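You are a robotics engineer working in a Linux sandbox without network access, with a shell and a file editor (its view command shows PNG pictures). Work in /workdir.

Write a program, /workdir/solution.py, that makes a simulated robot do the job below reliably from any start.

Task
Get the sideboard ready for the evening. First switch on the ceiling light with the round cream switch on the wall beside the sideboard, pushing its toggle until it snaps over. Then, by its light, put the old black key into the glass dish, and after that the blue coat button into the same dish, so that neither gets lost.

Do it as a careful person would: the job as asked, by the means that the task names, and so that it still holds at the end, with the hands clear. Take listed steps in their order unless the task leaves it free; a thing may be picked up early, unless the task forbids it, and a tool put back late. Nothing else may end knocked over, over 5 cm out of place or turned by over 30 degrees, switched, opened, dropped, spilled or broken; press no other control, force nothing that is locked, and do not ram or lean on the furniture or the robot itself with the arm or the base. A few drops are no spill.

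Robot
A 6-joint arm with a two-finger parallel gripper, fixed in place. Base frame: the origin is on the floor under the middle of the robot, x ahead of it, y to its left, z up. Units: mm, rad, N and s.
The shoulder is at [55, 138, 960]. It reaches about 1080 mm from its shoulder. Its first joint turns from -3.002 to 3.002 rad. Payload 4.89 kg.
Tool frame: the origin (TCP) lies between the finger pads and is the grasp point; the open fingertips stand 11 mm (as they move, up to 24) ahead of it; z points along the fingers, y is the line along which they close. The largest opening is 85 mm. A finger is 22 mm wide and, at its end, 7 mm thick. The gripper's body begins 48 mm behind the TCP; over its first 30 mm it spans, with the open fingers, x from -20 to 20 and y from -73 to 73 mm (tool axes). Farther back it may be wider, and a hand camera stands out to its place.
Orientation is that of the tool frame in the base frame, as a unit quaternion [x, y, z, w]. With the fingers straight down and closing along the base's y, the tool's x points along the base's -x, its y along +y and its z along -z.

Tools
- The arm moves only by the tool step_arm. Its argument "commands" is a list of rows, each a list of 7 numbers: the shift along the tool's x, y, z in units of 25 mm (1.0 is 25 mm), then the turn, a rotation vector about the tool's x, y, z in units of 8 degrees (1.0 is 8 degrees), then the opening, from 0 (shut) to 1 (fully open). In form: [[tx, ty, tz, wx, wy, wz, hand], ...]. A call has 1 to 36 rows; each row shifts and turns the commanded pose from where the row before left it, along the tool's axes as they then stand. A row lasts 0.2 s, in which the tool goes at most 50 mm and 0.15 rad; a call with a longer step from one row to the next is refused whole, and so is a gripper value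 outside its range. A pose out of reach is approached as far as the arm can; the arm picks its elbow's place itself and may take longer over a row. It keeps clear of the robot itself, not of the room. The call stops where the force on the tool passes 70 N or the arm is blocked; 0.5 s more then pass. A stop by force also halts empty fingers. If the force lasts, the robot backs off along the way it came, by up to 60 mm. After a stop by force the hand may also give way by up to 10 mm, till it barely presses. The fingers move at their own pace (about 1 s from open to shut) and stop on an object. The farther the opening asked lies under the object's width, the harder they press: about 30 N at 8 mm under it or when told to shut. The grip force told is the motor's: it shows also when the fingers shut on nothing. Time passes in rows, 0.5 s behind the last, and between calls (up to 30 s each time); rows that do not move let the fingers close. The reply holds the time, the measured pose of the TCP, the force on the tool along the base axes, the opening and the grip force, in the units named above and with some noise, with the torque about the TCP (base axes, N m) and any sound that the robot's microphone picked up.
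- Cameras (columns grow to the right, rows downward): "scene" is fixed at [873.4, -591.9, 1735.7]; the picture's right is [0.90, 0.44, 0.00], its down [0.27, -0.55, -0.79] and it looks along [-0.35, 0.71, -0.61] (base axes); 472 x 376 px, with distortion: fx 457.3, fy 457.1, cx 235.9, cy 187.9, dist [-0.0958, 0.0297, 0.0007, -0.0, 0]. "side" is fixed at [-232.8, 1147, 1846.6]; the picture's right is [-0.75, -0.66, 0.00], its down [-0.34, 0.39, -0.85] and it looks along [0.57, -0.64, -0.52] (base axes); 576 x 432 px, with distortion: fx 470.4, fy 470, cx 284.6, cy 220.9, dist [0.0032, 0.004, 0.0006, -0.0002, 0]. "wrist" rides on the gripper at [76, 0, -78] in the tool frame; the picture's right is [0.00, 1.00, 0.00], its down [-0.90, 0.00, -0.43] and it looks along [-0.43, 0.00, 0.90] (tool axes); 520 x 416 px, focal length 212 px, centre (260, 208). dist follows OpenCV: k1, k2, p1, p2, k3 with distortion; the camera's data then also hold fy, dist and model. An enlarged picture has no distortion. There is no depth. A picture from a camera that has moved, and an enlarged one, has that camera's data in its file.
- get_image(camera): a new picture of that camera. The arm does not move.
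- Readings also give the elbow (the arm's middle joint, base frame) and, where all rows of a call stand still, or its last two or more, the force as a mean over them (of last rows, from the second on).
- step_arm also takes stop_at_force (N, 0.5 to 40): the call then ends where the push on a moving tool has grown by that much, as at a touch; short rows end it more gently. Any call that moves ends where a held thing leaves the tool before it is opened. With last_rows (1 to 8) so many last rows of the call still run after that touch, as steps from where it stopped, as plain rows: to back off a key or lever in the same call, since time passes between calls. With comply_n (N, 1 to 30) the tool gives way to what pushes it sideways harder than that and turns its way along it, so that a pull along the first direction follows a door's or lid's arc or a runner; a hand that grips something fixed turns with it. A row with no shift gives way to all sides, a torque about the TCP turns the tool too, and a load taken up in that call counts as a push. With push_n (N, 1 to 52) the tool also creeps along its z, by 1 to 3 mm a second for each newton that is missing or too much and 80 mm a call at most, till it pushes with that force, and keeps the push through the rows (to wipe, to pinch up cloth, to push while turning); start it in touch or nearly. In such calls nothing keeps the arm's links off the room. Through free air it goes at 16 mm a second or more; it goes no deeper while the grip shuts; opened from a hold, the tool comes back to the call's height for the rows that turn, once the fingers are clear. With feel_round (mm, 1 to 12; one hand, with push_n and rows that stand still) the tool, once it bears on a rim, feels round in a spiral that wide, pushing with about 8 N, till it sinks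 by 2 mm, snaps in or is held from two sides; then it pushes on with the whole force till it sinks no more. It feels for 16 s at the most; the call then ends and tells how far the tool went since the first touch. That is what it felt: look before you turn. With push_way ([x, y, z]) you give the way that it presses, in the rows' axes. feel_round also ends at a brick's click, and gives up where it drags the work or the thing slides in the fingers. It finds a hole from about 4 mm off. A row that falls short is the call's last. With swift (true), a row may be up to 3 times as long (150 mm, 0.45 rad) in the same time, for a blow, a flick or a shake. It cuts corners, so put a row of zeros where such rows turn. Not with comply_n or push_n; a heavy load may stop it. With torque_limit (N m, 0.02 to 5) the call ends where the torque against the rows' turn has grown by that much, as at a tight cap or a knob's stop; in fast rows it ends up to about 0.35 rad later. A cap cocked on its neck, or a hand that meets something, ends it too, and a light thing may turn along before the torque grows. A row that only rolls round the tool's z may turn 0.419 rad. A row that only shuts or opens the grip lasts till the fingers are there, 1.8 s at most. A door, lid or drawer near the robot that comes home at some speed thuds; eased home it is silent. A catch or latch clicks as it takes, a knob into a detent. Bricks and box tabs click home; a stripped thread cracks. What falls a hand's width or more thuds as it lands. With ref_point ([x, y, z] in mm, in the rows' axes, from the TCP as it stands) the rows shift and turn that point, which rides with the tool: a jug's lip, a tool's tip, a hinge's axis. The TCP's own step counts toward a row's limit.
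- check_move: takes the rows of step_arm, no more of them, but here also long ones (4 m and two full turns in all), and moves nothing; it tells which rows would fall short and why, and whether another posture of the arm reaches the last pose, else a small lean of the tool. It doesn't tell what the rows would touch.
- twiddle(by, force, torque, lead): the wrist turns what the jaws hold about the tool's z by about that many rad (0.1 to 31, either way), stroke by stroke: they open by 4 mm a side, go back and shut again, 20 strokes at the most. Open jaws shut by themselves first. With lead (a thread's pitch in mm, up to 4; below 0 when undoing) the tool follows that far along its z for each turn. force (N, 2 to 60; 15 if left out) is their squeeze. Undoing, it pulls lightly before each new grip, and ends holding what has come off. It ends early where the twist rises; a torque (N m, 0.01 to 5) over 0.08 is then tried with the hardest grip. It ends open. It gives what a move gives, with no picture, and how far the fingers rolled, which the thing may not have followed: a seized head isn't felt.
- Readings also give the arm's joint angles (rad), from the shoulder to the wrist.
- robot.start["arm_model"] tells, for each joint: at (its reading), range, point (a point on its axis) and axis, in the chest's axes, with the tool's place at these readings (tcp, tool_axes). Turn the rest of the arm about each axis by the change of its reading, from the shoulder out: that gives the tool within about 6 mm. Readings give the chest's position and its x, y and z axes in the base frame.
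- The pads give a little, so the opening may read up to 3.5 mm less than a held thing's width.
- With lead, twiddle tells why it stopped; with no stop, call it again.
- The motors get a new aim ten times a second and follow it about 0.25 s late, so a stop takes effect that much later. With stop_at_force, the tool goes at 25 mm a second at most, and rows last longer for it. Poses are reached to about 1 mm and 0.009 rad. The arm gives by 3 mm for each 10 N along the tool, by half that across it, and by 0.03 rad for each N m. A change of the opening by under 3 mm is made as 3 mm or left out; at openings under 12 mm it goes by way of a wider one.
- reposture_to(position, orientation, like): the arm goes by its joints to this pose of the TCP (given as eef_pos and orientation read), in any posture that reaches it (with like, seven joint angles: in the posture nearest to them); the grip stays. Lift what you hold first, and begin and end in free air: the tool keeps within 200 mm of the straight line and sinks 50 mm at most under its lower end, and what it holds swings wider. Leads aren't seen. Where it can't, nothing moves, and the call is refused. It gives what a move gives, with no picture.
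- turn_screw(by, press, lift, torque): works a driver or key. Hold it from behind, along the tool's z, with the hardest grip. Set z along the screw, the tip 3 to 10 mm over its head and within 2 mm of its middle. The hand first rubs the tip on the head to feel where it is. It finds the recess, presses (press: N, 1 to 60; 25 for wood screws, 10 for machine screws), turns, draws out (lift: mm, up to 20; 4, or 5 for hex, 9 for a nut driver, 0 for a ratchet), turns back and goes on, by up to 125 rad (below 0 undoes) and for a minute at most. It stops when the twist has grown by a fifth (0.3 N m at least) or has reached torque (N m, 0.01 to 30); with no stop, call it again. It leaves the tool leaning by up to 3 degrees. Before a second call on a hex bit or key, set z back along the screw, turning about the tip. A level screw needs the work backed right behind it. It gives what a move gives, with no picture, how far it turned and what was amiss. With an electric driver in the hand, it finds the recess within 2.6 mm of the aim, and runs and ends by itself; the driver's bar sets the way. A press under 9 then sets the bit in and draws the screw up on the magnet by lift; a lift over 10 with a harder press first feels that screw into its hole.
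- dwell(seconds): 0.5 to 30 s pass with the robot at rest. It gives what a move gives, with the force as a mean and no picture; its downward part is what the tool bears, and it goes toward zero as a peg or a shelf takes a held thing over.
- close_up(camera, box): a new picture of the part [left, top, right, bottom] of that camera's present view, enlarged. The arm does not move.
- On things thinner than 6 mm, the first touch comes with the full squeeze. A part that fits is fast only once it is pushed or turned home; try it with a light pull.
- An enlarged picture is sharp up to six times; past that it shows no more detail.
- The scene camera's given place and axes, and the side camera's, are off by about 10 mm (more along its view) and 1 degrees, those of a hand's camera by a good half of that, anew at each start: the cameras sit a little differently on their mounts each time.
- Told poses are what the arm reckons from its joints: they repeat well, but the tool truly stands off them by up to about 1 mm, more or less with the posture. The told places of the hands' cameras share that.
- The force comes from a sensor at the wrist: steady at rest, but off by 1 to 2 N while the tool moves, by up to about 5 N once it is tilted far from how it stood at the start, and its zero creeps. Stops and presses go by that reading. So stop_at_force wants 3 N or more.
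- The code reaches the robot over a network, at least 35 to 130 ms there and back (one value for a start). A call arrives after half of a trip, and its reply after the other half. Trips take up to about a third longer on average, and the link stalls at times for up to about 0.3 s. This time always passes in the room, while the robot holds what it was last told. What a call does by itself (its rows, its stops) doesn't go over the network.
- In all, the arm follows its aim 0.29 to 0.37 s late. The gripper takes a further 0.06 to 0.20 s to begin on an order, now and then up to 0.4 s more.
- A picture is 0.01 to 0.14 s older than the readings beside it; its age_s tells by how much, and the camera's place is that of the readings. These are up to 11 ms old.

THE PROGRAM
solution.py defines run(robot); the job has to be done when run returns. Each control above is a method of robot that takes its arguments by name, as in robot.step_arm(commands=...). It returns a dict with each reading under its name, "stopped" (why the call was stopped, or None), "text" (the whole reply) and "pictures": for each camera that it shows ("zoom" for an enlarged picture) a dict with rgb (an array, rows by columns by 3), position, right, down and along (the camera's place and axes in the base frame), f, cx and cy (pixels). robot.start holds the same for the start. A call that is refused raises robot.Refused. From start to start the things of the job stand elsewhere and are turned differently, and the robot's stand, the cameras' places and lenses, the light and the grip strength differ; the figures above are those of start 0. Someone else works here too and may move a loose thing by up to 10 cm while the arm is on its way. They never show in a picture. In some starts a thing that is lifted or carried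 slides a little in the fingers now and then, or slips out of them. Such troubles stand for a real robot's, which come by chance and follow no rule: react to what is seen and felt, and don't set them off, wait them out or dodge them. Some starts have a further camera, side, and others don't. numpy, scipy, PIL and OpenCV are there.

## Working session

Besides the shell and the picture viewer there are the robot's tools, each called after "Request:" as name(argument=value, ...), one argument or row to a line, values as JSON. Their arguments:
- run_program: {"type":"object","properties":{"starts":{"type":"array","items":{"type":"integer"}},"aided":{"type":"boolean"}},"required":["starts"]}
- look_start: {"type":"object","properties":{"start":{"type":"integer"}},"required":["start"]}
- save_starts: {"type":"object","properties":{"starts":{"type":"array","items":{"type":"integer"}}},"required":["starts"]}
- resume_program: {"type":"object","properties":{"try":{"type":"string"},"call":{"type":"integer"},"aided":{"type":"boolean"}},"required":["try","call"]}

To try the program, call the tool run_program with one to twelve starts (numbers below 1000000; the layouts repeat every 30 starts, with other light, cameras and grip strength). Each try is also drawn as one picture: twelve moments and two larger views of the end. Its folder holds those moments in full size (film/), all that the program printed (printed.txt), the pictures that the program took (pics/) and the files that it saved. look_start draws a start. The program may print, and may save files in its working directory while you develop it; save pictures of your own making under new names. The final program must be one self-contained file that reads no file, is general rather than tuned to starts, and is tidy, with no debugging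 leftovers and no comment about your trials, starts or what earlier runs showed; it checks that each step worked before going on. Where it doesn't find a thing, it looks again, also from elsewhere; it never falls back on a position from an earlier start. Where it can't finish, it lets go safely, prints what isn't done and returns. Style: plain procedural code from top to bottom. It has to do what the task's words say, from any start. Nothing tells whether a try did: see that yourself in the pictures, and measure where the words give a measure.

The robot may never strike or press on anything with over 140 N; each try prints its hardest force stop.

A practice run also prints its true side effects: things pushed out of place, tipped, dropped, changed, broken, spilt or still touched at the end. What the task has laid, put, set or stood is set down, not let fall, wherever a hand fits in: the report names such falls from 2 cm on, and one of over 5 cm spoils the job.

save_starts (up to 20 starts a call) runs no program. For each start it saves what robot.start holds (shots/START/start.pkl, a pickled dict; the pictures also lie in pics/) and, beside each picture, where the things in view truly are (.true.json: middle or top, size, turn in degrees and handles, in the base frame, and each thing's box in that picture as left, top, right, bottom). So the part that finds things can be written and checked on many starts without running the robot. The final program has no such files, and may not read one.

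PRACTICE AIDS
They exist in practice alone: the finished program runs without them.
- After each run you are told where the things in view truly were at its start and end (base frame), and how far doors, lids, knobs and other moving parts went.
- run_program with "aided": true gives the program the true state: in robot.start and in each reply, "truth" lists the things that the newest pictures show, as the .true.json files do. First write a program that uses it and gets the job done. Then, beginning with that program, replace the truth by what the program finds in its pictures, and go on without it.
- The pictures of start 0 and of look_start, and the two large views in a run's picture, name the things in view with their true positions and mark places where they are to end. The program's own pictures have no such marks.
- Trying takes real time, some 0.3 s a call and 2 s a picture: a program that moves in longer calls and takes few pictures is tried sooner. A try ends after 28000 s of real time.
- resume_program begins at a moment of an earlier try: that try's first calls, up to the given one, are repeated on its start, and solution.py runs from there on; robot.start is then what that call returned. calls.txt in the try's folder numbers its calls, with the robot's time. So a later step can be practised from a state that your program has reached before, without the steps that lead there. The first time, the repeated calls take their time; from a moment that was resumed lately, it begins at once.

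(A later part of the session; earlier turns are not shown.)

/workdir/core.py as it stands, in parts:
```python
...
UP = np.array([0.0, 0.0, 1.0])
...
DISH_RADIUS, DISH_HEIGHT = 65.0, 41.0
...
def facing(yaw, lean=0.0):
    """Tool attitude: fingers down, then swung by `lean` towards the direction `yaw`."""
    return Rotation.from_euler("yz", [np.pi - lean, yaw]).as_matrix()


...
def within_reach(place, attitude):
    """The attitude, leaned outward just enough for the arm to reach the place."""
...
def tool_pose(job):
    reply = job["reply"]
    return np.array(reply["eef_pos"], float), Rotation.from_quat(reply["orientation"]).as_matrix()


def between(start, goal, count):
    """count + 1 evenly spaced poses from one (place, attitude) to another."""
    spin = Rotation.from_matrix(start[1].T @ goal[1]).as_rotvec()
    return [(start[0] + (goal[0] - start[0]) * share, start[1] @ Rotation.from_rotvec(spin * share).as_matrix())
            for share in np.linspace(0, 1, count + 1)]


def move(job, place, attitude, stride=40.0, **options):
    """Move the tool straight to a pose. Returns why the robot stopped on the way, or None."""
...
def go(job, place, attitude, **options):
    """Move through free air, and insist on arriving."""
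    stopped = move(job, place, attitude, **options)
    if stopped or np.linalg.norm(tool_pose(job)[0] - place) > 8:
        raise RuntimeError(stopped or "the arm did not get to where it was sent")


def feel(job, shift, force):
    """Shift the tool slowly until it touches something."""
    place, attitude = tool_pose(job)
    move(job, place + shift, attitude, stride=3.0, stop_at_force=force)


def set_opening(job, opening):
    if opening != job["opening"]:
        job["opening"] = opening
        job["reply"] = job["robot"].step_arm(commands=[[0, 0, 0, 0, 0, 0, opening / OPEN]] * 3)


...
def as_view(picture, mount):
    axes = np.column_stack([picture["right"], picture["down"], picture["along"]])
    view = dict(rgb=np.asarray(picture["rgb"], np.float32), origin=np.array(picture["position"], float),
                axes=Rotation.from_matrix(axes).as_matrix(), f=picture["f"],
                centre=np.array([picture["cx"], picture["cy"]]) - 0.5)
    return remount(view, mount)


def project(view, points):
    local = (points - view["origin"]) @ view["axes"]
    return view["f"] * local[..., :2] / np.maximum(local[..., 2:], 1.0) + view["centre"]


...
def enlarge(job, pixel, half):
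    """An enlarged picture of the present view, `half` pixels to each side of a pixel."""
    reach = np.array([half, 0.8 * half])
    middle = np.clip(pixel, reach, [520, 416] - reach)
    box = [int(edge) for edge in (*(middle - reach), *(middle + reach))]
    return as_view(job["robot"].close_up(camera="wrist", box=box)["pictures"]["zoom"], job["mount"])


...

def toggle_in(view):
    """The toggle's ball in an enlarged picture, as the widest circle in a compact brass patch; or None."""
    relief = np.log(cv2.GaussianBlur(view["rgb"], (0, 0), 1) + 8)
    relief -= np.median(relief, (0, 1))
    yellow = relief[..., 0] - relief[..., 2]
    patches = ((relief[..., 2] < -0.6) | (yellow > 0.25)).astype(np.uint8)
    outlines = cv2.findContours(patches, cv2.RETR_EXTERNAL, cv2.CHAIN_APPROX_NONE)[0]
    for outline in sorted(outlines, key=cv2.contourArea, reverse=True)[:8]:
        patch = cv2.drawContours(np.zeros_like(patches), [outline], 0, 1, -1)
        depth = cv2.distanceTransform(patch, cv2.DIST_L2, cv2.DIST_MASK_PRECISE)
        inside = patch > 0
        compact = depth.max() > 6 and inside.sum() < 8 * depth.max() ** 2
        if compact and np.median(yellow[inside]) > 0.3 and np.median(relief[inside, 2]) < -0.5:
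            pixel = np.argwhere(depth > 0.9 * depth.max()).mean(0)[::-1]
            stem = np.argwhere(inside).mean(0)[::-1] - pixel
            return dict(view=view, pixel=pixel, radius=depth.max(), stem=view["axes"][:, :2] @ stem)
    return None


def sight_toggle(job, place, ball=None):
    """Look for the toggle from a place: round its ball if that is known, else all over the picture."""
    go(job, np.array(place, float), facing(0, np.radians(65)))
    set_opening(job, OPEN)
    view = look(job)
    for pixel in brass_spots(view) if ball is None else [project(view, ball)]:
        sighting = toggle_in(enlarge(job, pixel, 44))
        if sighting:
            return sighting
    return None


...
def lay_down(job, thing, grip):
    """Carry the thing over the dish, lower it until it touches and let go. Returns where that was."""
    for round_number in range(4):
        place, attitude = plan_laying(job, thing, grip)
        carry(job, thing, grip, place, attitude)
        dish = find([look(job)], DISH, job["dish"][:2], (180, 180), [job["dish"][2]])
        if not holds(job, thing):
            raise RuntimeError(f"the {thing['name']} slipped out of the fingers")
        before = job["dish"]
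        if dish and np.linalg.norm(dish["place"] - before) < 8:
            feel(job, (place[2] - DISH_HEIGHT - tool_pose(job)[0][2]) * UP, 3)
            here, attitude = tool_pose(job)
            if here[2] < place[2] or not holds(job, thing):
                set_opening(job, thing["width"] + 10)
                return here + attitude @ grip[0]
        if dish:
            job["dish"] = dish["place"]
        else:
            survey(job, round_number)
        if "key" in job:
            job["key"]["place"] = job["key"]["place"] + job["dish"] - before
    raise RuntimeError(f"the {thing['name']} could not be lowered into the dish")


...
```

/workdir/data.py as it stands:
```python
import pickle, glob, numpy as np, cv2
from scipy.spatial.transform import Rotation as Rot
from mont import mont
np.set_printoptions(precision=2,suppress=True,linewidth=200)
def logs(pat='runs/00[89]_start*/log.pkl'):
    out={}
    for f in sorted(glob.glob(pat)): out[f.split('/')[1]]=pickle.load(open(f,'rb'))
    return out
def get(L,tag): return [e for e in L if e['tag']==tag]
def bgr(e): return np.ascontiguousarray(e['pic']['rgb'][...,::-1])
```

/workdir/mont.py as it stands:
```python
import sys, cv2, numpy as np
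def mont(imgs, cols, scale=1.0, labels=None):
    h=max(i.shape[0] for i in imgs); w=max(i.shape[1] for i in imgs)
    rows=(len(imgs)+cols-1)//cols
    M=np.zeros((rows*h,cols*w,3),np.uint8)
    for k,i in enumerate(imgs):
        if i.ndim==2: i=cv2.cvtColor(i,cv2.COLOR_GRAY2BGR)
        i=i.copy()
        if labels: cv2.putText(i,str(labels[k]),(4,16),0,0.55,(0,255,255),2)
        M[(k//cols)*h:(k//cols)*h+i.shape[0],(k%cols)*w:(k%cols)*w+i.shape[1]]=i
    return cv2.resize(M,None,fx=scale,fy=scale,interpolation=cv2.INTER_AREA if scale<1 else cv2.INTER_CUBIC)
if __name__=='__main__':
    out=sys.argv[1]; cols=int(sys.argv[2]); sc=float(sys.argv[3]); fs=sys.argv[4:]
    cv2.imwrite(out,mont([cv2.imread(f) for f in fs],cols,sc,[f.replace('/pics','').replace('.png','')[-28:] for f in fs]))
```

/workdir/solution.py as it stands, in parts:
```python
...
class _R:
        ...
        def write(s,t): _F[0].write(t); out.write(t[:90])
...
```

```bash
cd /workdir && python3 - <<'E'
s=open('core.py').read()
s=s.replace('''def toggle_in(view):
    """The toggle's ball in an enlarged picture, as the widest circle in a compact brass patch; or None."""''','''def toggle_in(view, largest):
    """The toggle's ball in an enlarged picture, as the widest circle in a compact brass patch; or None."""''')
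s=s.replace("compact = depth.max() > 6 and","compact = 6 < depth.max() < largest and")
s=s.replace("toggle_in(enlarge(job, pixel, 44))","toggle_in(enlarge(job, pixel, 44), 24 if ball is None else 48)")
s=s.replace('''            feel(job, (place[2] - DISH_HEIGHT - tool_pose(job)[0][2]) * UP, 3)
''','''            place += (dish["place"] - before) * [0.5, 0.5, 0]
            go(job, np.array([*place[:2], tool_pose(job)[0][2]]), attitude)
            feel(job, (place[2] - DISH_HEIGHT - tool_pose(job)[0][2]) * UP, 3)
''')
open('core.py','w').write(s)
open('provoke.txt','w').write('''
# ---- provoked drops
_PLAN=dict(key=2,button=1)
_RNG=[None]
_carry=carry
def carry(job,thing,grip,place,attitude):
    if _RNG[0] is None: _RNG[0]=np.random.default_rng(int(abs(job['mount'][0])*1e4)+SEED)
    if _PLAN[thing['name']]>0:
        _PLAN[thing['name']]-=1
        p,a=tool_pose(job); d=np.linalg.norm((place-p)[:2])
        left=_RNG[0].uniform(*(LEFT[thing['name']][_PLAN[thing['name']]]))
        f=float(np.clip(1-left/d,0.05,1))
        q,b=between((p,within_reach(p+55*UP,a)),(place,attitude),100)[int(f*100)]
        _carry(job,thing,grip,q,b)
        job['reply']=job['robot'].step_arm(commands=[[0,0,0,0,0,0,.7]]*3); job['opening']=59.5
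        raise RuntimeError('provoked %s %d'%(thing['name'],left))
    _carry(job,thing,grip,place,attitude)
SEED=1
LEFT=dict(key=[(15,110),(110,300)],button=[(25,90)])
''')
E
cat core.py harness.txt provoke.txt > solution.py
```

```text
(no output)
```

Request:
run_program(
  starts=[20,21,22,23,24,25,26,27,28,29],
  aided=true,
)

```text
start 20: the program ran to its end; ended at 390 s after 285 calls; force stops 0; side effects: coat button was let fall 4 cm into its place; picture: runs/015_start20/film.png
truly, at the start (base frame, mm): kitchen light switch middle [834.0, -200.0, 1257.0], turned to 0.0 degrees (shut 0.0, open 48.0); old key middle [414.0, 628.0, 854.0], turned -83.0 degrees; glass dish middle [591.0, 263.0, 870.0], turned -119.0 degrees; coat button middle [632.0, 124.0, 852.0], turned -53.0 degrees
truly, at the end (base frame, mm): kitchen light switch middle [834.0, -200.0, 1243.0], turned to 48.0 degrees (shut 0.0, open 48.0); old key middle [591.0, 263.0, 877.0], turned -136.0 degrees; glass dish middle [591.0, 263.0, 870.0], turned -120.0 degrees; coat button middle [630.0, 208.0, 852.0], turned -69.0 degrees; enamel jug middle [650.0, 750.0, 920.0], turned -180.0 degrees; book middle [634.0, 480.0, 858.0], turned -20.0 degrees; Boutons drawer middle [770.0, 605.0, 1341.0], slid to 0.0 (shut 0.0, open 107.0)
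truly, parts that move: kitchen light switch turns from 0 (shut) to 48 (open) degrees: 0 at the start, 0 to 48 on the way, 48 at the end; Graines drawer slides from 0 (shut) to 107 (open) mm: 0 at the start, 0 to 0 on the way, 0 at the end; Bouchons drawer slides from 0 (shut) to 107 (open) mm: 0 at the start, 0 to 0 on the way, 0 at the end; Timbres drawer slides from 0 (shut) to 107 (open) mm: 0 at the start, 0 to 0 on the way, 0 at the end; Boutons drawer slides from 0 (shut) to 107 (open) mm: 0 at the start, 0 to 0 on the way, 0 at the end
Trying again: the key is no longer where it was.
Trying again: provoked key 276.
Trying again: stopped in row 5: the held thing left the tool; the commanded pose is now th
Trying again: provoked button 83.
Trying again: the button was not found.
Trying again: the button was not found.
Trying again: the button was not found.
Trying again: the button was not found.
Trying again: the button was not found.
Trying again: the button was not found.
Trying again: the button was not found.
Not done: put the button into the dish (the button could not be put into the dish).

start 21: the program ran to its end; ended at 389 s after 279 calls; force stops 0; side effects: old key was let fall 4 cm into its place; picture: runs/015_start21/film.png
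truly, at the start (base frame, mm): kitchen light switch middle [784.0, -100.0, 1257.0], turned to 0.0 degrees (shut 0.0, open 48.0); old key middle [463.0, 813.0, 854.0], turned -121.0 degrees; glass dish middle [520.0, 388.0, 870.0], turned -90.0 degrees; coat button middle [504.0, 266.0, 852.0], turned -171.0 degrees; Graines drawer middle [720.0, 255.0, 1341.0], slid to 0.0 (shut 0.0, open 107.0)
truly, at the end (base frame, mm): kitchen light switch middle [784.0, -100.0, 1243.0], turned to 48.0 degrees (shut 0.0, open 48.0); old key middle [504.0, 479.0, 870.0], turned -150.0 degrees; glass dish middle [520.0, 387.0, 870.0], turned -91.0 degrees; coat button middle [504.0, 266.0, 852.0], turned -171.0 degrees; book middle [555.0, 548.0, 858.0], turned -20.0 degrees; right sideboard drawer middle [528.0, 332.0, 721.0], slid to 0.0 (shut 0.0, open 274.0); Bouchons drawer middle [720.0, 405.0, 1341.0], slid to 0.0 (shut 0.0, open 107.0); Timbres drawer middle [720.0, 555.0, 1341.0], slid to 0.0 (shut 0.0, open 107.0); left sideboard drawer middle [528.0, 708.0, 721.0], slid to 0.0 (shut 0.0, open 274.0); enamel jug middle [600.0, 850.0, 920.0], turned -180.0 degrees; Graines drawer middle [720.0, 255.0, 1341.0], slid to 0.0 (shut 0.0, open 107.0); Boutons drawer middle [720.0, 705.0, 1341.0], slid to 0.0 (shut 0.0, open 107.0)
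truly, parts that move: kitchen light switch turns from 0 (shut) to 48 (open) degrees: 0 at the start, 0 to 48 on the way, 48 at the end; Graines drawer slides from 0 (shut) to 107 (open) mm: 0 at the start, 0 to 0 on the way, 0 at the end; Bouchons drawer slides from 0 (shut) to 107 (open) mm: 0 at the start, 0 to 0 on the way, 0 at the end; right sideboard drawer slides from 0 (shut) to 274 (open) mm: 0 at the start, 0 to 0 on the way, 0 at the end; Timbres drawer slides from 0 (shut) to 107 (open) mm: 0 at the start, 0 to 0 on the way, 0 at the end; Boutons drawer slides from 0 (shut) to 107 (open) mm: 0 at the start, 0 to 0 on the way, 0 at the end; left sideboard drawer slides from 0 (shut) to 274 (open) mm: 0 at the start, 0 to 0 on the way, 0 at the end
Trying again: provoked key 122.
Trying again: provoked key 82.
Trying again: the hand met something before it got to the key.
Trying again: the hand met something before it got to the key.
Trying again: stopped in row 3: the force on the tool changed by as much as was asked; the
Trying again: the hand met something before it got to the key.
Trying again: the hand met something before it got to the key.
Trying again: stopped in row 3: the force on the tool changed by as much as was asked; the
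Not done: put the key into the dish; put the button into the dish (the key could not be pu

start 22: the program ran to its end; ended at 259 s after 186 calls; force stops 0; side effects: none; picture: runs/015_start22/film.png
truly, at the start (base frame, mm): kitchen light switch middle [884.0, -150.0, 1257.0], turned to 0.0 degrees (shut 0.0, open 48.0); old key middle [500.0, 783.0, 854.0], turned -111.0 degrees; glass dish middle [670.0, 374.0, 870.0], turned -76.0 degrees; coat button middle [672.0, 174.0, 852.0], turned 10.0 degrees
truly, at the end (base frame, mm): kitchen light switch middle [884.0, -150.0, 1243.0], turned to 48.0 degrees (shut 0.0, open 48.0); old key middle [677.0, 385.0, 879.0], turned -108.0 degrees; glass dish middle [670.0, 374.0, 870.0], turned -76.0 degrees; coat button middle [662.0, 342.0, 868.0], turned -31.0 degrees; book middle [653.0, 573.0, 858.0], turned -20.0 degrees; Bouchons drawer middle [820.0, 355.0, 1341.0], slid to 0.0 (shut 0.0, open 107.0); Timbres drawer middle [820.0, 505.0, 1341.0], slid to 0.0 (shut 0.0, open 107.0); Graines drawer middle [820.0, 205.0, 1341.0], slid to 0.0 (shut 0.0, open 107.0); enamel jug middle [700.0, 800.0, 920.0], turned -180.0 degrees; Boutons drawer middle [820.0, 655.0, 1341.0], slid to 0.0 (shut 0.0, open 107.0)
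truly, parts that move: kitchen light switch turns from 0 (shut) to 48 (open) degrees: 0 at the start, 0 to 48 on the way, 48 at the end; Graines drawer slides from 0 (shut) to 107 (open) mm: 0 at the start, 0 to 0 on the way, 0 at the end; Bouchons drawer slides from 0 (shut) to 107 (open) mm: 0 at the start, 0 to 0 on the way, 0 at the end; Timbres drawer slides from 0 (shut) to 107 (open) mm: 0 at the start, 0 to 0 on the way, 0 at the end; Boutons drawer slides from 0 (shut) to 107 (open) mm: 0 at the start, 0 to 0 on the way, 0 at the end
Trying again: the key is no longer where it was.
Trying again: provoked key 226.
Trying again: provoked key 32.
Trying again: provoked button 65.
Done: the light is on, and the key and the button lie in the dish.

start 23: the program ran to its end; ended at 266 s after 194 calls; force stops 0; side effects: none; picture: runs/015_start23/film.png
truly, at the start (base frame, mm): kitchen light switch middle [884.0, -200.0, 1257.0], turned to 0.0 degrees (shut 0.0, open 48.0); old key middle [556.0, 732.0, 854.0], turned -155.0 degrees; glass dish middle [620.0, 290.0, 870.0], turned -90.0 degrees; coat button middle [642.0, 178.0, 852.0], turned 70.0 degrees
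truly, at the end (base frame, mm): kitchen light switch middle [884.0, -200.0, 1243.0], turned to 48.0 degrees (shut 0.0, open 48.0); old key middle [592.0, 364.0, 876.0], turned -177.0 degrees; glass dish middle [620.0, 290.0, 870.0], turned -90.0 degrees; coat button middle [642.0, 178.0, 852.0], turned 70.0 degrees; enamel jug middle [700.0, 750.0, 920.0], turned -180.0 degrees; Boutons drawer middle [820.0, 605.0, 1341.0], slid to 0.0 (shut 0.0, open 107.0); book middle [655.0, 450.0, 858.0], turned -20.0 degrees; left sideboard drawer middle [628.0, 608.0, 721.0], slid to 0.0 (shut 0.0, open 274.0)
truly, parts that move: kitchen light switch turns from 0 (shut) to 48 (open) degrees: 0 at the start, 0 to 48 on the way, 48 at the end; Graines drawer slides from 0 (shut) to 107 (open) mm: 0 at the start, 0 to 0 on the way, 0 at the end; Bouchons drawer slides from 0 (shut) to 107 (open) mm: 0 at the start, 0 to 0 on the way, 0 at the end; right sideboard drawer slides from 0 (shut) to 274 (open) mm: 0 at the start, 0 to 0 on the way, 0 at the end; Timbres drawer slides from 0 (shut) to 107 (open) mm: 0 at the start, 0 to 0 on the way, 0 at the end; Boutons drawer slides from 0 (shut) to 107 (open) mm: 0 at the start, 0 to 0 on the way, 0 at the end; left sideboard drawer slides from 0 (shut) to 274 (open) mm: 0 at the start, 0 to 0 on the way, 0 at the end
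Trying again: the key is no longer where it was.
Trying again: provoked key 133.
Trying again: provoked key 60.
Trying again: the key was not found.
Trying again: the key was not found.
Trying again: the key was not found.
Trying again: the key was not found.
Trying again: the key was not found.
Not done: put the key into the dish; put the button into the dish (the key could not be pu

start 24: the program ran to its end; ended at 548 s after 386 calls; force stops 0; side effects: none; picture: runs/015_start24/film.png
truly, at the start (base frame, mm): kitchen light switch middle [834.0, -200.0, 1257.0], turned to 0.0 degrees (shut 0.0, open 48.0); old key middle [466.0, 731.0, 854.0], turned 70.0 degrees; glass dish middle [570.0, 356.0, 870.0], turned -90.0 degrees; coat button middle [595.0, 157.0, 852.0], turned 58.0 degrees
truly, at the end (base frame, mm): kitchen light switch middle [834.0, -200.0, 1243.0], turned to 48.0 degrees (shut 0.0, open 48.0); old key middle [570.0, 357.0, 877.0], turned 37.0 degrees; glass dish middle [570.0, 357.0, 870.0], turned -90.0 degrees; coat button middle [593.0, 194.0, 852.0], turned 116.0 degrees; right sideboard drawer middle [579.0, 232.0, 721.0], slid to 0.0 (shut 0.0, open 274.0); Graines drawer middle [770.0, 155.0, 1341.0], slid to 0.0 (shut 0.0, open 107.0); book middle [605.0, 516.0, 858.0], turned -20.0 degrees; Bouchons drawer middle [770.0, 305.0, 1341.0], slid to 0.0 (shut 0.0, open 107.0); Timbres drawer middle [770.0, 455.0, 1341.0], slid to 0.0 (shut 0.0, open 107.0)
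truly, parts that move: kitchen light switch turns from 0 (shut) to 48 (open) degrees: 0 at the start, 0 to 48 on the way, 48 at the end; Graines drawer slides from 0 (shut) to 107 (open) mm: 0 at the start, 0 to 0 on the way, 0 at the end; Bouchons drawer slides from 0 (shut) to 107 (open) mm: 0 at the start, 0 to 0 on the way, 0 at the end; right sideboard drawer slides from 0 (shut) to 274 (open) mm: 0 at the start, 0 to 0 on the way, 0 at the end; Timbres drawer slides from 0 (shut) to 107 (open) mm: 0 at the start, 0 to 0 on the way, 0 at the end; Boutons drawer slides from 0 (shut) to 107 (open) mm: 0 at the start, 0 to 0 on the way, 0 at the end; left sideboard drawer slides from 0 (shut) to 274 (open) mm: 0 at the start, 0 to 0 on the way, 0 at the end
Trying again: stopped in row 4: the held thing left the tool; the commanded pose is now th
Trying again: stopped in row 4: the held thing left the tool; the commanded pose is now th
Trying again: stopped in row 4: the held thing left the tool; the commanded pose is now th
Trying again: the fingers did not close on the button.
Trying again: the fingers did not close on the button.
Trying again: the fingers did not close on the button.
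Trying again: the fingers did not close on the button.
Trying again: the fingers did not close on the button.
Trying again: the fingers did not close on the button.
Trying again: the fingers did not close on the button.
Not done: put the button into the dish (the button could not be put into the dish).

start 25: the program ran to its end; ended at 4 s after 4 calls; force stops 0; side effects: none; picture: runs/015_start25/film.png
truly, at the start (base frame, mm): kitchen light switch middle [834.0, -100.0, 1257.0], turned to 0.0 degrees (shut 0.0, open 48.0); old key middle [464.0, 846.0, 854.0], turned 72.0 degrees; glass dish middle [632.0, 420.0, 870.0], turned -90.0 degrees; coat button middle [556.0, 231.0, 852.0], turned -105.0 degrees
truly, at the end (base frame, mm): kitchen light switch middle [834.0, -100.0, 1257.0], turned to 0.0 degrees (shut 0.0, open 48.0); old key middle [464.0, 846.0, 854.0], turned 72.0 degrees; glass dish middle [632.0, 420.0, 870.0], turned -90.0 degrees; coat button middle [556.0, 231.0, 852.0], turned -105.0 degrees
truly, parts that move: kitchen light switch turns from 0 (shut) to 48 (open) degrees: 0 at the start, 0 to 0 on the way, 0 at the end
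Looking again: the arm did not get to where it was sent.
Looking again: the arm did not get to where it was sent.
Looking again: the arm did not get to where it was sent.
Not done: switch on the light; put the key into the dish; put the button into the dish (th

start 26: the program ran to its end; ended at 462 s after 333 calls; force stops 0; side effects: none; picture: runs/015_start26/film.png
truly, at the start (base frame, mm): kitchen light switch middle [834.0, -100.0, 1257.0], turned to 0.0 degrees (shut 0.0, open 48.0); old key middle [445.0, 872.0, 854.0], turned -170.0 degrees; glass dish middle [580.0, 415.0, 870.0], turned 85.0 degrees; coat button middle [636.0, 258.0, 852.0], turned -130.0 degrees; Graines drawer middle [770.0, 255.0, 1341.0], slid to 0.0 (shut 0.0, open 107.0)
truly, at the end (base frame, mm): kitchen light switch middle [834.0, -100.0, 1243.0], turned to 48.0 degrees (shut 0.0, open 48.0); old key middle [580.0, 416.0, 877.0], turned -144.0 degrees; glass dish middle [580.0, 416.0, 870.0], turned 85.0 degrees; coat button middle [565.0, 434.0, 857.0], turned -67.0 degrees; book middle [605.0, 622.0, 858.0], turned -20.0 degrees; right sideboard drawer middle [579.0, 332.0, 721.0], slid to 0.0 (shut 0.0, open 274.0); left sideboard drawer middle [579.0, 708.0, 721.0], slid to 0.0 (shut 0.0, open 274.0); enamel jug middle [650.0, 850.0, 920.0], turned 180.0 degrees; Timbres drawer middle [770.0, 555.0, 1341.0], slid to 0.0 (shut 0.0, open 107.0); Bouchons drawer middle [770.0, 405.0, 1341.0], slid to 0.0 (shut 0.0, open 107.0); Boutons drawer middle [770.0, 705.0, 1341.0], slid to 0.0 (shut 0.0, open 107.0)
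truly, parts that move: kitchen light switch turns from 0 (shut) to 48 (open) degrees: 0 at the start, 0 to 48 on the way, 48 at the end; Graines drawer slides from 0 (shut) to 107 (open) mm: 0 at the start, 0 to 0 on the way, 0 at the end; Bouchons drawer slides from 0 (shut) to 107 (open) mm: 0 at the start, 0 to 0 on the way, 0 at the end; right sideboard drawer slides from 0 (shut) to 274 (open) mm: 0 at the start, 0 to 0 on the way, 0 at the end; Timbres drawer slides from 0 (shut) to 107 (open) mm: 0 at the start, 0 to 0 on the way, 0 at the end; Boutons drawer slides from 0 (shut) to 107 (open) mm: 0 at the start, 0 to 0 on the way, 0 at the end; left sideboard drawer slides from 0 (shut) to 274 (open) mm: 0 at the start, 0 to 0 on the way, 0 at the end
Trying again: provoked key 119.
Trying again: the key is no longer where it was.
Trying again: provoked key 96.
Trying again: stopped in row 4: the held thing left the tool; the commanded pose is now th
Trying again: the fingers did not close on the button.
Trying again: the fingers did not close on the button.
Trying again: the fingers did not close on the button.
Done: the light is on, and the key and the button lie in the dish.

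start 27: the program ran to its end; ended at 356 s after 243 calls; force stops 0; side effects: none; picture: runs/015_start27/film.png
truly, at the start (base frame, mm): kitchen light switch middle [784.0, -150.0, 1257.0], turned to 0.0 degrees (shut 0.0, open 48.0); old key middle [388.0, 752.0, 854.0], turned -156.0 degrees; glass dish middle [545.0, 319.0, 870.0], turned -111.0 degrees; coat button middle [512.0, 172.0, 852.0], turned -99.0 degrees; Graines drawer middle [720.0, 205.0, 1341.0], slid to 0.0 (shut 0.0, open 107.0); Bouchons drawer middle [720.0, 355.0, 1341.0], slid to 0.0 (shut 0.0, open 107.0); clay pot middle [740.0, 230.0, 1457.0], turned -90.0 degrees
truly, at the end (base frame, mm): kitchen light switch middle [784.0, -150.0, 1243.0], turned to 48.0 degrees (shut 0.0, open 48.0); old key middle [522.0, 401.0, 854.0], turned -161.0 degrees; glass dish middle [543.0, 326.0, 870.0], turned -113.0 degrees; coat button middle [512.0, 172.0, 852.0], turned -99.0 degrees; book middle [522.0, 530.0, 858.0], turned -20.0 degrees; Bouchons drawer middle [720.0, 355.0, 1341.0], slid to 0.0 (shut 0.0, open 107.0); Timbres drawer middle [720.0, 505.0, 1341.0], slid to 0.0 (shut 0.0, open 107.0); Graines drawer middle [720.0, 205.0, 1341.0], slid to 0.0 (shut 0.0, open 107.0); enamel jug middle [600.0, 800.0, 920.0], turned 180.0 degrees; Boutons drawer middle [720.0, 655.0, 1341.0], slid to 0.0 (shut 0.0, open 107.0)
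truly, parts that move: kitchen light switch turns from 0 (shut) to 48 (open) degrees: 0 at the start, 0 to 48 on the way, 48 at the end; Graines drawer slides from 0 (shut) to 107 (open) mm: 0 at the start, 0 to 0 on the way, 0 at the end; Bouchons drawer slides from 0 (shut) to 107 (open) mm: 0 at the start, 0 to 0 on the way, 0 at the end; Timbres drawer slides from 0 (shut) to 107 (open) mm: 0 at the start, 0 to 0 on the way, 0 at the end; Boutons drawer slides from 0 (shut) to 107 (open) mm: 0 at the start, 0 to 0 on the way, 0 at the end
Trying again: the key is no longer where it was.
Trying again: stopped in row 7: the held thing left the tool; the commanded pose is now th
Trying again: provoked key 62.
Trying again: stopped in row 2: the force on the tool changed by as much as was asked; the
Trying again: the hand met something before it got to the key.
Trying again: the key was not found.
Trying again: the key was not found.
Trying again: the hand met something before it got to the key.
Not done: put the key into the dish; put the button into the dish (the key could not be pu

start 28: the program ran to its end; ended at 258 s after 185 calls; force stops 0; side effects: old key was let fall 4 cm into its place; picture: runs/015_start28/film.png
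truly, at the start (base frame, mm): kitchen light switch middle [784.0, -200.0, 1257.0], turned to 0.0 degrees (shut 0.0, open 48.0); old key middle [383.0, 644.0, 854.0], turned 133.0 degrees; glass dish middle [528.0, 263.0, 870.0], turned 25.0 degrees; coat button middle [479.0, 123.0, 852.0], turned 45.0 degrees; Bouchons drawer middle [720.0, 305.0, 1341.0], slid to 0.0 (shut 0.0, open 107.0); Graines drawer middle [720.0, 155.0, 1341.0], slid to 0.0 (shut 0.0, open 107.0)
truly, at the end (base frame, mm): kitchen light switch middle [784.0, -200.0, 1243.0], turned to 48.0 degrees (shut 0.0, open 48.0); old key middle [486.0, 373.0, 866.0], turned 39.0 degrees; glass dish middle [528.0, 263.0, 870.0], turned 25.0 degrees; coat button middle [479.0, 123.0, 852.0], turned 45.0 degrees; book middle [615.0, 480.0, 858.0], turned -20.0 degrees; enamel jug middle [600.0, 750.0, 920.0], turned -180.0 degrees; Timbres drawer middle [720.0, 455.0, 1341.0], slid to 0.0 (shut 0.0, open 107.0); Bouchons drawer middle [720.0, 305.0, 1341.0], slid to 0.0 (shut 0.0, open 107.0); Boutons drawer middle [720.0, 605.0, 1341.0], slid to 0.0 (shut 0.0, open 107.0)
truly, parts that move: kitchen light switch turns from 0 (shut) to 48 (open) degrees: 0 at the start, 0 to 48 on the way, 48 at the end; Bouchons drawer slides from 0 (shut) to 107 (open) mm: 0 at the start, 0 to 0 on the way, 0 at the end; Graines drawer slides from 0 (shut) to 107 (open) mm: 0 at the start, 0 to 0 on the way, 0 at the end; Timbres drawer slides from 0 (shut) to 107 (open) mm: 0 at the start, 0 to 0 on the way, 0 at the end; Boutons drawer slides from 0 (shut) to 107 (open) mm: 0 at the start, 0 to 0 on the way, 0 at the end
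Trying again: provoked key 187.
Trying again: provoked key 107.
Trying again: the key was not found.
Trying again: the key was not found.
Trying again: the key was not found.
Trying again: the key was not found.
Trying again: the key was not found.
Trying again: the key was not found.
Not done: put the key into the dish; put the button into the dish (the key could not be pu

start 29: the program ran to its end; ended at 351 s after 242 calls; force stops 0; side effects: none; picture: runs/015_start29/film.png
truly, at the start (base frame, mm): kitchen light switch middle [784.0, -100.0, 1257.0], turned to 0.0 degrees (shut 0.0, open 48.0); old key middle [382.0, 793.0, 854.0], turned -151.0 degrees; glass dish middle [520.0, 392.0, 870.0], turned -90.0 degrees; coat button middle [502.0, 263.0, 852.0], turned 101.0 degrees
truly, at the end (base frame, mm): kitchen light switch middle [784.0, -100.0, 1243.0], turned to 48.0 degrees (shut 0.0, open 48.0); old key middle [518.0, 391.0, 877.0], turned -144.0 degrees; glass dish middle [517.0, 391.0, 870.0], turned -87.0 degrees; coat button middle [540.0, 379.0, 857.0], turned -106.0 degrees; book middle [555.0, 552.0, 858.0], turned -20.0 degrees; right sideboard drawer middle [529.0, 332.0, 721.0], slid to 0.0 (shut 0.0, open 274.0); Bouchons drawer middle [720.0, 405.0, 1341.0], slid to 0.0 (shut 0.0, open 107.0); Graines drawer middle [720.0, 255.0, 1341.0], slid to 0.0 (shut 0.0, open 107.0); Timbres drawer middle [720.0, 555.0, 1341.0], slid to 0.0 (shut 0.0, open 107.0); left sideboard drawer middle [529.0, 708.0, 721.0], slid to 0.0 (shut 0.0, open 274.0)
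truly, parts that move: kitchen light switch turns from 0 (shut) to 48 (open) degrees: 0 at the start, 0 to 48 on the way, 48 at the end; Graines drawer slides from 0 (shut) to 107 (open) mm: 0 at the start, 0 to 0 on the way, 0 at the end; Bouchons drawer slides from 0 (shut) to 107 (open) mm: 0 at the start, 0 to 0 on the way, 0 at the end; right sideboard drawer slides from 0 (shut) to 274 (open) mm: 0 at the start, 0 to 0 on the way, 0 at the end; Timbres drawer slides from 0 (shut) to 107 (open) mm: 0 at the start, 0 to 0 on the way, 0 at the end; Boutons drawer slides from 0 (shut) to 107 (open) mm: 0 at the start, 0 to 0 on the way, 0 at the end; left sideboard drawer slides from 0 (shut) to 274 (open) mm: 0 at the start, 0 to 0 on the way, 0 at the end
Trying again: provoked key 140.
Trying again: stopped in row 4: the held thing left the tool; the commanded pose is now th
Trying again: provoked button 86.
Trying again: stopped in row 6: the held thing left the tool; the commanded pose is now th
Done: the light is on, and the key and the button lie in the dish.
```

```bash
cd /workdir && cat runs/015_start25/log.txt | cut -c1-150; cat runs/015_start25/calls.txt | head; grep -n -A12 'FIND button 1' runs/015_start24/log.txt | cut -c1-130 | head -48
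```

```text
  1 find_switch/sight_toggle 1.1 [ 216.1  288.8 1361.6] w 85.2 0.1 F [-0.5, 0.4, -0.3]  
Looking again: the arm did not get to where it was sent.
  2 find_switch/sight_toggle 2.0 [ 216.3  288.7 1361.4] w 85.2 0.0 F [-0.2, 0.1, -0.2]  
Looking again: the arm did not get to where it was sent.
  3 find_switch/sight_toggle 2.9 [ 216.4  288.7 1361.4] w 85.2 0.2 F [-0.3, 0.0, -0.2]  
1 1.1 s step_arm
2 2.0 s step_arm
3 2.9 s step_arm
4 3.9 s dwell
116:FIND button 1 0.9 [595.7 157.7 850.3] yaw 0 tilt 0 ERR [ 0.7  0.7 -2.2] 58.0 0
117-GRIP [595.7 157.7 869.8] z [-0. -0.] swivel 0
118-  153 put_in_dish/pick_up 217.6 [595.5 158.2 888.9] w 43.9 0.3 F [0.4, -0.5, 0.1]  
119-  154 pick_up/feel 219.8 [595.7 158.  872.4] w 43.9 0.1 F [0.7, -0.5, 0.3] row 8: the force on the tool changed by 
120-  155 pick_up/set_opening 221.7 [595.9 158.3 874.6] w 27.5 31.0 F [-0.6, -0.1, 4.7]  
121-INHAND [ 0.1 -0.  22.1] 0.0
122-  156 carry/carry 223.2 [595.3 158.5 920.4] w 27.5 30.8 F [0.2, -0.3, -0.9]  
123-  157 carry/carry 224.6 [593.8 222.9 921.5] w 0.0 20.8 F [0.0, -0.5, 0.1] row 4: the held thing left the tool; th 
124-Trying again: stopped in row 4: the held thing left the tool; the commanded pose is now the measured one.
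125-  159 let_go/rise 226.8 [594.  222.8 953.1] w 0.0 20.9 F [0.4, -0.6, -0.2]  
126-  160 let_go/rise 228.3 [ 575.7  223.6 1032.5] w 0.0 20.8 F [0.3, -0.7, 0.0]  
127-  161 let_go/set_opening 231.0 [ 575.8  223.7 1032.3] w 85.3 0.1 F [0.5, -0.7, -0.1]  
128-  162 put_in_dish/survey 232.7 [ 444.7  181.2 1130.1] w 85.3 0.0 F [0.4, 0.1, -0.6]  
--
143:FIND button 1 0.84 [586.1 197.5 851.4] yaw 0 tilt 0 ERR [-0.9  1.5 -1.1] 114.0 180
144-GRIP [586.1 197.5 870.9] z [-0.  0.] swivel 0
145-  186 put_in_dish/pick_up 265.6 [586.6 197.  890.2] w 44.5 0.1 F [0.5, -0.3, 0.0]  
146-  187 pick_up/feel 267.8 [586.4 197.1 872.5] w 44.5 0.2 F [0.4, -0.3, 0.8] row 8: the force on the tool changed by 
147-  188 pick_up/set_opening 269.8 [585.9 197.5 879.1] w 0.0 21.1 F [-2.8, -0.2, 16.0]  
148-  189 pick_up/set_opening 272.1 [585.9 197.5 879.4] w 43.9 0.0 F [0.2, -0.2, 0.4]  
149-Trying again: the fingers did not close on the button.
150-  191 let_go/rise 274.4 [586.7 197.2 947.6] w 43.9 0.0 F [0.1, -0.6, -0.6]  
151-  192 let_go/rise 276.0 [ 574.5  197.6 1033.6] w 43.9 0.0 F [0.4, -0.6, -0.3]  
152-  193 let_go/set_opening 277.9 [ 574.7  197.5 1033.5] w 85.3 0.0 F [0.4, -0.7, -0.3]  
153-  194 put_in_dish/survey 279.8 [ 481.5   40.8 1129.9] w 85.3 0.0 F [0.5, -0.3, -0.6]  
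154-  197 put_in_dish/survey 282.7 [ 480.6  210.9 1130.9] w 85.3 0.2 F [0.7, -1.5, 0.1]  
155-  200 put_in_dish/survey 285.6 [ 480.5  381.9 1129.8] w 85.3 0.0 F [0.6, -0.5, -0.1]  
--
168:FIND button 1 0.86 [587.8 195.3 850.3] yaw 0 tilt 0 ERR [-0.2  1.3 -2.2] 114.0 180
169-GRIP [587.8 195.3 869.8] z [-0.  0.] swivel 0
170-  218 put_in_dish/pick_up 309.7 [588.3 195.6 889.7] w 44.5 0.1 F [0.5, -0.7, -0.1]  
171-  219 pick_up/feel 311.9 [588.2 195.4 872.5] w 44.5 0.7 F [0.6, 0.0, 0.9] row 8: the force on the tool changed by 
172-  220 pick_up/set_opening 314.0 [587.7 195.4 879.2] w 0.0 20.7 F [-4.3, -1.0, 18.0]  
173-  221 pick_up/set_opening 317.0 [587.7 195.4 879.4] w 43.9 0.0 F [0.5, -0.7, -0.4]  
174-Trying again: the fingers did not close on the button.
175-  223 let_go/rise 319.3 [587.9 195.7 945.9] w 43.9 0.1 F [0.1, -0.7, -0.2]  
176-  224 let_go/rise 320.8 [ 576.3  195.2 1032.9] w 43.9 0.0 F [0.2, -0.4, 0.3]  
177-  225 let_go/set_opening 322.7 [ 576.7  195.1 1032.8] w 85.3 0.1 F [0.4, -0.2, -0.2]  
178-  226 put_in_dish/survey 324.2 [ 504.5  111.1 1129.9] w 85.3 0.1 F [0.2, -0.5, 0.0]  
179-  229 put_in_dish/survey 327.1 [ 506.1  282.3 1130.3] w 85.3 0.0 F [0.8, -0.8, -0.6]  
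180-  232 put_in_dish/survey 330.1 [ 506.3  451.3 1130.5] w 85.3 0.1 F [0.7, -0.6, 0.0]  
--
193:FIND button 1 0.86 [590.1 192.2 849.9] yaw 0 tilt 0 ERR [ 0.1  1.2 -2.6] 115.0 180
194-GRIP [590.1 192.2 869.5] z [-0. -0.] swivel 0
195-  250 put_in_dish/pick_up 354.5 [590.  192.5 888.8] w 44.5 0.0 F [0.5, -0.4, 0.3]  
196-  251 pick_up/feel 356.7 [589.8 192.6 872.5] w 44.5 0.1 F [0.3, 0.0, 1.4] row 8: the force on the tool changed by 
197-  252 pick_up/set_opening 358.6 [590.8 192.  879.4] w 0.0 20.9 F [-1.3, -1.1, 16.2]  
198-  253 pick_up/set_opening 360.9 [590.9 192.  879.6] w 43.9 0.0 F [0.5, -0.4, -0.1]  
```

Request:
save_starts(
  starts=[25,55,85],
)

```text
shots/25: start.pkl, pics/000_scene.true.json, pics/000_wrist.true.json, pics/000_side.true.json
shots/55: start.pkl, pics/000_scene.true.json, pics/000_wrist.true.json, pics/000_side.true.json
shots/85: start.pkl, pics/000_scene.true.json, pics/000_wrist.true.json, pics/000_side.true.json
```

```bash
cd /workdir && grep -A5 'FIND button 1' runs/015_start26/log.txt | cut -c1-110 | grep -v -E 'GRIP|put_in|--'; grep -h 'FIND button 1' runs/015_start2[0-9]/log.txt | awk '{print $NF}' | tr '\n' ' '; python3 - <<'E'
import pickle,numpy as np,glob
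for s in sorted(glob.glob('/workdir/shots/*/start.pkl'),key=lambda f:int(f.split('/')[-2])):
    d=pickle.load(open(s,'rb'))
    if abs(d['orientation'][1])<0.9999 or int(s.split('/')[-2]) in (0,25,55,85) or abs(d['eef_pos'][1]-144)>60: print(s.split('/')[-2],d['eef_pos'],d['orientation'],d['joint angles'] if 'joint angles' in d else [k for k in d],d.get('chest position'))
E
cat > t18.py <<'E'
from data import *
from core import *
ims=[]
for k in ('015_start24','015_start26'):
  L=logs(f'runs/{k}/log.pkl')[k]
  for e in L:
    if e['tag'].endswith('pick_up') and e['r']['grip_width']<46:
        v=as_view(e['pic'],e['mount']); t=e['truth']['coat button']; u=project(v,np.array(t['centre'],float)).astype(int)
        ims.append(np.clip(cv2.resize(bgr(e)[u[1]-40:u[1]+40,u[0]-40:u[0]+40],None,fx=3,fy=3,interpolation=cv2.INTER_CUBIC)*2.2,0,255).astype(np.uint8))
cv2.imwrite('v/a.png',mont(ims[:3]+ims[-5:],4))
E
python3 t18.py
```

```text
FIND button 1 0.87 [636.3 258.5 849.1] yaw 0 tilt 0 ERR [ 0.3  0.5 -3.4] -130.0 0
  186 pick_up/feel 259.4 [637.1 258.4 871.7] w 44.4 0.0 F [-0.2, 0.1, 0.4] row 8: the force on the tool change
  187 pick_up/set_opening 261.4 [637.1 258.7 873.8] w 27.5 27.5 F [-1.2, -0.2, 4.9]  
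INHAND [ 0.7  0.  22.6] 0.0
FIND button 1 0.8 [608.9 303.2 849.8] yaw 0 tilt 0 ERR [-2.1  0.2 -2.7] -166.0 180
  219 pick_up/feel 304.9 [608.8 302.5 871.8] w 44.4 0.0 F [0.1, 0.2, 1.0] row 8: the force on the tool changed
  220 pick_up/set_opening 306.8 [609.5 302.6 878.6] w 0.0 18.1 F [-2.5, -1.1, 13.4]  
  221 pick_up/set_opening 309.0 [609.6 302.5 878.2] w 44.0 0.1 F [0.2, 0.4, -0.1]  
FIND button 1 0.81 [612.  302.2 848.9] yaw 0 tilt 0 ERR [-1.   1.2 -3.6] -165.0 180
  251 pick_up/feel 348.1 [611.9 302.8 871.8] w 44.0 0.5 F [0.3, 0.3, 0.7] row 8: the force on the tool changed
  252 pick_up/set_opening 350.8 [611.9 302.6 879. ] w 6.8 2.6 F [-0.6, 2.0, 10.8]  
  253 pick_up/set_opening 353.1 [611.8 302.9 878.6] w 44.0 0.1 F [-0.1, 0.1, -0.4]  
FIND button 1 0.8 [613.3 298.8 849.2] yaw 0 tilt 0 ERR [-0.7  0.8 -3.3] -166.0 180
  283 pick_up/feel 391.8 [613.5 298.9 871.8] w 44.4 0.0 F [-0.1, 0.8, 0.6] row 8: the force on the tool change
  284 pick_up/set_opening 393.4 [613.6 299.1 878.2] w 0.0 18.1 F [-2.6, -0.9, 14.5]  
  285 pick_up/set_opening 395.6 [613.5 299.2 878.4] w 44.0 0.1 F [-0.1, 0.3, 0.1]  
FIND button 1 0.8 [612.6 298.4 850. ] yaw 0 tilt 0 ERR [-1.4  0.4 -2.5] -166.0 180
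  315 pick_up/feel 435.3 [612.2 298.9 872. ] w 44.0 0.0 F [0.4, 0.2, 0.9] row 8: the force on the tool changed
  316 pick_up/set_opening 437.1 [612.5 298.7 873.8] w 27.3 28.3 F [-0.5, 1.0, 4.1]  
INHAND [ 0. -0. 22.] 0.0
0 0 0 180 180 180 180 180 180 180 0 180 180 180 180 0 180 168 0 [360.7, 144.1, 1394.0] [0.0, 1.0, 0.0, 0.0] [0.031, -0.209, 0.0, 1.054, 0.845, 1.571, 0.031] [0.1, 0.1, 960.1]
1 [386.6, 30.0, 1423.7] [-0.001, 1.0, 0.0, 0.001] [-0.33, -0.162, 0.0, 0.915, 0.754, 1.571, -0.33] [0.1, -0.0, 960.1]
2 [353.9, -158.5, 1402.8] [0.0, 1.0, -0.001, 0.0] [-0.908, -0.192, 0.0, 1.011, 0.82, 1.573, -0.908] [0.1, 0.0, 959.9]
4 [385.3, 40.8, 1368.5] [-0.002, 1.0, 0.0, 0.0] [-0.297, -0.262, 0.0, 1.175, 0.911, 1.571, -0.3] [0.0, -0.1, 960.1]
5 [351.8, -163.3, 1420.7] [-0.001, 1.0, -0.001, 0.0] [-0.922, -0.155, 0.0, 0.92, 0.766, 1.573, -0.923] [0.2, -0.0, 960.1]
6 [362.3, -136.7, 1369.4] [0.0, 1.0, -0.001, 0.0] [-0.84, -0.255, 0.0, 1.168, 0.915, 1.573, -0.84] [0.0, 0.0, 960.1]
7 [253.4, 293.7, 1412.6] [-0.001, 1.0, 0.0, 0.0] [0.597, -0.131, 0.0, 0.932, 0.799, 1.571, 0.597] [0.1, -0.0, 960.0]
9 [381.7, 71.5, 1394.0] [0.001, 1.0, 0.0, 0.0] [-0.199, -0.218, 0.0, 1.059, 0.843, 1.571, -0.197] [-0.0, 0.0, 960.0]
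10 [387.9, 0.9, 1369.3] [0.0, 1.0, 0.0, 0.001] [-0.419, -0.264, 0.0, 1.173, 0.911, 1.571, -0.419] [-0.1, -0.1, 960.0]
12 [344.4, -179.5, 1410.9] [0.0, 1.0, -0.001, 0.0] [-0.972, -0.171, 0.0, 0.969, 0.798, 1.571, -0.972] [-0.1, 0.1, 960.1]
13 [387.7, 6.2, 1405.7] [0.0, 1.0, 0.0, 0.001] [-0.403, -0.201, 0.0, 1.007, 0.808, 1.571, -0.403] [-0.0, -0.1, 960.0]
15 [269.3, 279.1, 1422.7] [0.001, 1.0, 0.0, 0.001] [0.532, -0.119, 0.0, 0.885, 0.768, 1.571, 0.534] [-0.0, -0.1, 960.1]
16 [387.9, 7.7, 1367.9] [0.0, 1.0, 0.001, -0.001] [-0.398, -0.262, 0.0, 1.175, 0.909, 1.571, -0.398] [0.1, 0.1, 959.9]
18 [385.8, -42.5, 1368.4] [0.0, 1.0, 0.0, 0.0] [-0.55, -0.262, 0.0, 1.173, 0.911, 1.571, -0.55] [0.0, -0.1, 960.2]
19 [271.2, 276.8, 1369.0] [0.0, 1.0, 0.0, 0.0] [0.524, -0.216, 0.0, 1.141, 0.925, 1.571, 0.525] [-0.0, 0.2, 959.9]
20 [290.8, 257.4, 1368.8] [0.0, 1.0, 0.0, 0.0] [0.442, -0.223, 0.0, 1.147, 0.923, 1.571, 0.442] [0.0, 0.0, 960.0]
21 [388.1, -3.9, 1393.0] [0.0, 1.0, 0.0, 0.0] [-0.433, -0.222, 0.0, 1.065, 0.843, 1.571, -0.433] [-0.0, 0.1, 960.1]
22 [342.7, -182.3, 1406.5] [-0.002, 1.0, 0.0, 0.001] [-0.983, -0.178, 0.0, 0.99, 0.81, 1.569, -0.986] [0.1, -0.0, 960.1]
23 [278.8, 269.0, 1368.5] [-0.001, 1.0, -0.002, -0.001] [0.494, -0.218, 0.0, 1.143, 0.922, 1.573, 0.492] [0.0, -0.2, 960.0]
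24 [353.8, -157.7, 1404.5] [0.0, 1.0, -0.001, 0.001] [-0.908, -0.19, 0.0, 1.004, 0.815, 1.571, -0.908] [-0.1, -0.0, 960.2]
25 [180.6, 343.3, 1368.9] [0.0, 1.0, 0.0, 0.0] [0.855, -0.182, 0.0, 1.117, 0.934, 1.571, 0.855] [0.2, -0.0, 959.9]
26 [387.0, 27.0, 1368.7] [0.0, 1.0, 0.0, 0.0] [-0.339, -0.262, 0.0, 1.173, 0.911, 1.571, -0.339] [0.2, 0.1, 960.0]
27 [308.0, 235.2, 1368.8] [0.0, 1.0, 0.0, 0.0] [0.356, -0.232, 0.0, 1.152, 0.922, 1.571, 0.356] [-0.0, -0.2, 960.0]
28 [285.1, 262.2, 1368.4] [0.0, 1.0, -0.002, -0.001] [0.464, -0.222, 0.0, 1.147, 0.922, 1.573, 0.464] [-0.1, -0.0, 960.0]
29 [223.3, 317.6, 1369.0] [0.0, 1.0, 0.0, 0.0] [0.712, -0.197, 0.0, 1.127, 0.93, 1.571, 0.712] [0.1, -0.1, 960.2]
30 [365.6, -129.6, 1395.2] [0.0, 1.0, 0.0, 0.0] [-0.819, -0.209, 0.0, 1.049, 0.84, 1.571, -0.819] [0.0, 0.1, 960.0]
31 [366.7, -126.1, 1369.1] [0.0, 1.0, 0.0, 0.0] [-0.805, -0.255, 0.0, 1.168, 0.913, 1.571, -0.805] [0.0, 0.1, 959.9]
32 [379.3, 80.1, 1368.8] [0.0, 1.0, 0.0, 0.001] [-0.173, -0.26, 0.0, 1.173, 0.913, 1.571, -0.175] [0.1, 0.1, 960.1]
33 [290.4, 257.4, 1368.2] [0.001, 1.0, 0.0, -0.001] [0.442, -0.223, 0.0, 1.148, 0.923, 1.571, 0.443] [0.1, 0.1, 959.9]
34 [234.0, 310.3, 1421.9] [0.0, 1.0, 0.0, 0.001] [0.674, -0.103, 0.0, 0.874, 0.773, 1.571, 0.675] [-0.1, -0.1, 960.0]
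35 [357.8, -149.9, 1369.1] [0.0, 1.0, 0.0, 0.0] [-0.881, -0.25, 0.0, 1.164, 0.915, 1.571, -0.881] [0.1, -0.2, 960.0]
37 [275.4, 272.5, 1368.9] [-0.001, 1.0, 0.001, 0.001] [0.504, -0.22, 0.0, 1.145, 0.925, 1.571, 0.503] [0.1, -0.1, 960.1]
38 [253.6, 293.7, 1368.8] [-0.001, 1.0, 0.0, 0.0] [0.595, -0.209, 0.0, 1.138, 0.927, 1.569, 0.595] [-0.0, -0.1, 960.1]
39 [204.1, 329.3, 1368.8] [0.0, 1.0, 0.0, 0.0] [0.775, -0.192, 0.0, 1.124, 0.932, 1.571, 0.775] [0.1, 0.2, 960.0]
55 [360.2, 143.7, 1409.0] [-0.002, 1.0, 0.0, 0.001] [0.031, -0.182, 0.0, 0.983, 0.803, 1.571, 0.028] [0.1, -0.1, 959.8]
85 [245.8, 299.3, 1368.6] [0.0, 1.0, 0.0, 0.0] [0.625, -0.208, 0.0, 1.136, 0.929, 1.571, 0.627] [-0.1, 0.0, 960.0]
```

View /workdir/v/a.png

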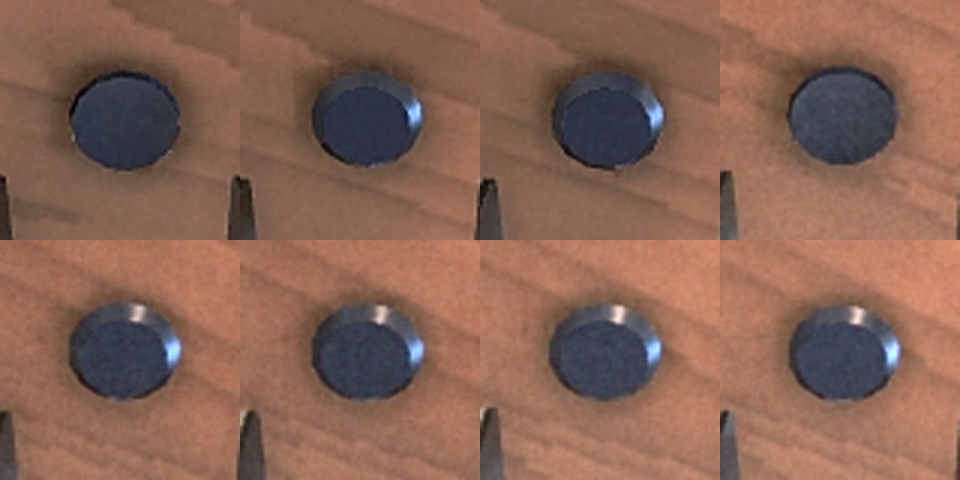

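```bash
cd /workdir && cat > exp_btn.txt <<'E'

def run(robot):
    job=dict(robot=robot,reply=robot.start,opening=44.0,mount=np.zeros(6),top=None)
    rng=np.random.default_rng(0); res={}; f=open('log.txt','w')
    for rep in range(4):
      for press,shut,op in VARS:
        set_opening(job,float(op))
        p,a=tool_pose(job); move(job,np.array([p[0],p[1],905.]),facing(0.2))
        t=[t for t in robot.get_image(camera='wrist')['truth'] if t['name']=='coat button'][0]
        c=np.array(t['centre'],float)+[*rng.normal(0,.8,2),0]
        a=facing(rng.uniform(-.6,.6))
        move(job,np.array([c[0],c[1],882.]),a,stride=10)
        feel(job,-20*UP,4); z0=tool_pose(job)[0][2]
        if press: job['reply']=robot.step_arm(commands=[[0,0,press/25,0,0,0,op/85]])
        f0=job['reply']['contact_force'][2]
        set_opening(job,float(shut)); r=job['reply']; w=r['grip_width']; z1=r['eef_pos'][2]; f1=r['contact_force'][2]; g=r['grip_force']
        ok=0
        if w>20 and z1<877:
            p,a=tool_pose(job); st=move(job,p+30*UP,a,stride=15); w2=job['reply']['grip_width']; ok=1 if w2>24 and not st else 0.5
            feel(job,-36*UP,3)
        print(press,shut,op,t['tilt'],'z',round(z0,1),z1,'F',f0,f1,'w',w,g,ok,file=f,flush=True)
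        res.setdefault((press,shut,op),[]).append(ok)
    print(res)
VARS=[(0,0,44),(2,0,44),(4,0,44),(6,0,44),(0,25,44),(3,25,44),(0,0,60),(3,0,34)]
E
cat core.py exp_btn.txt > solution.py
```

```text
(no output)
```

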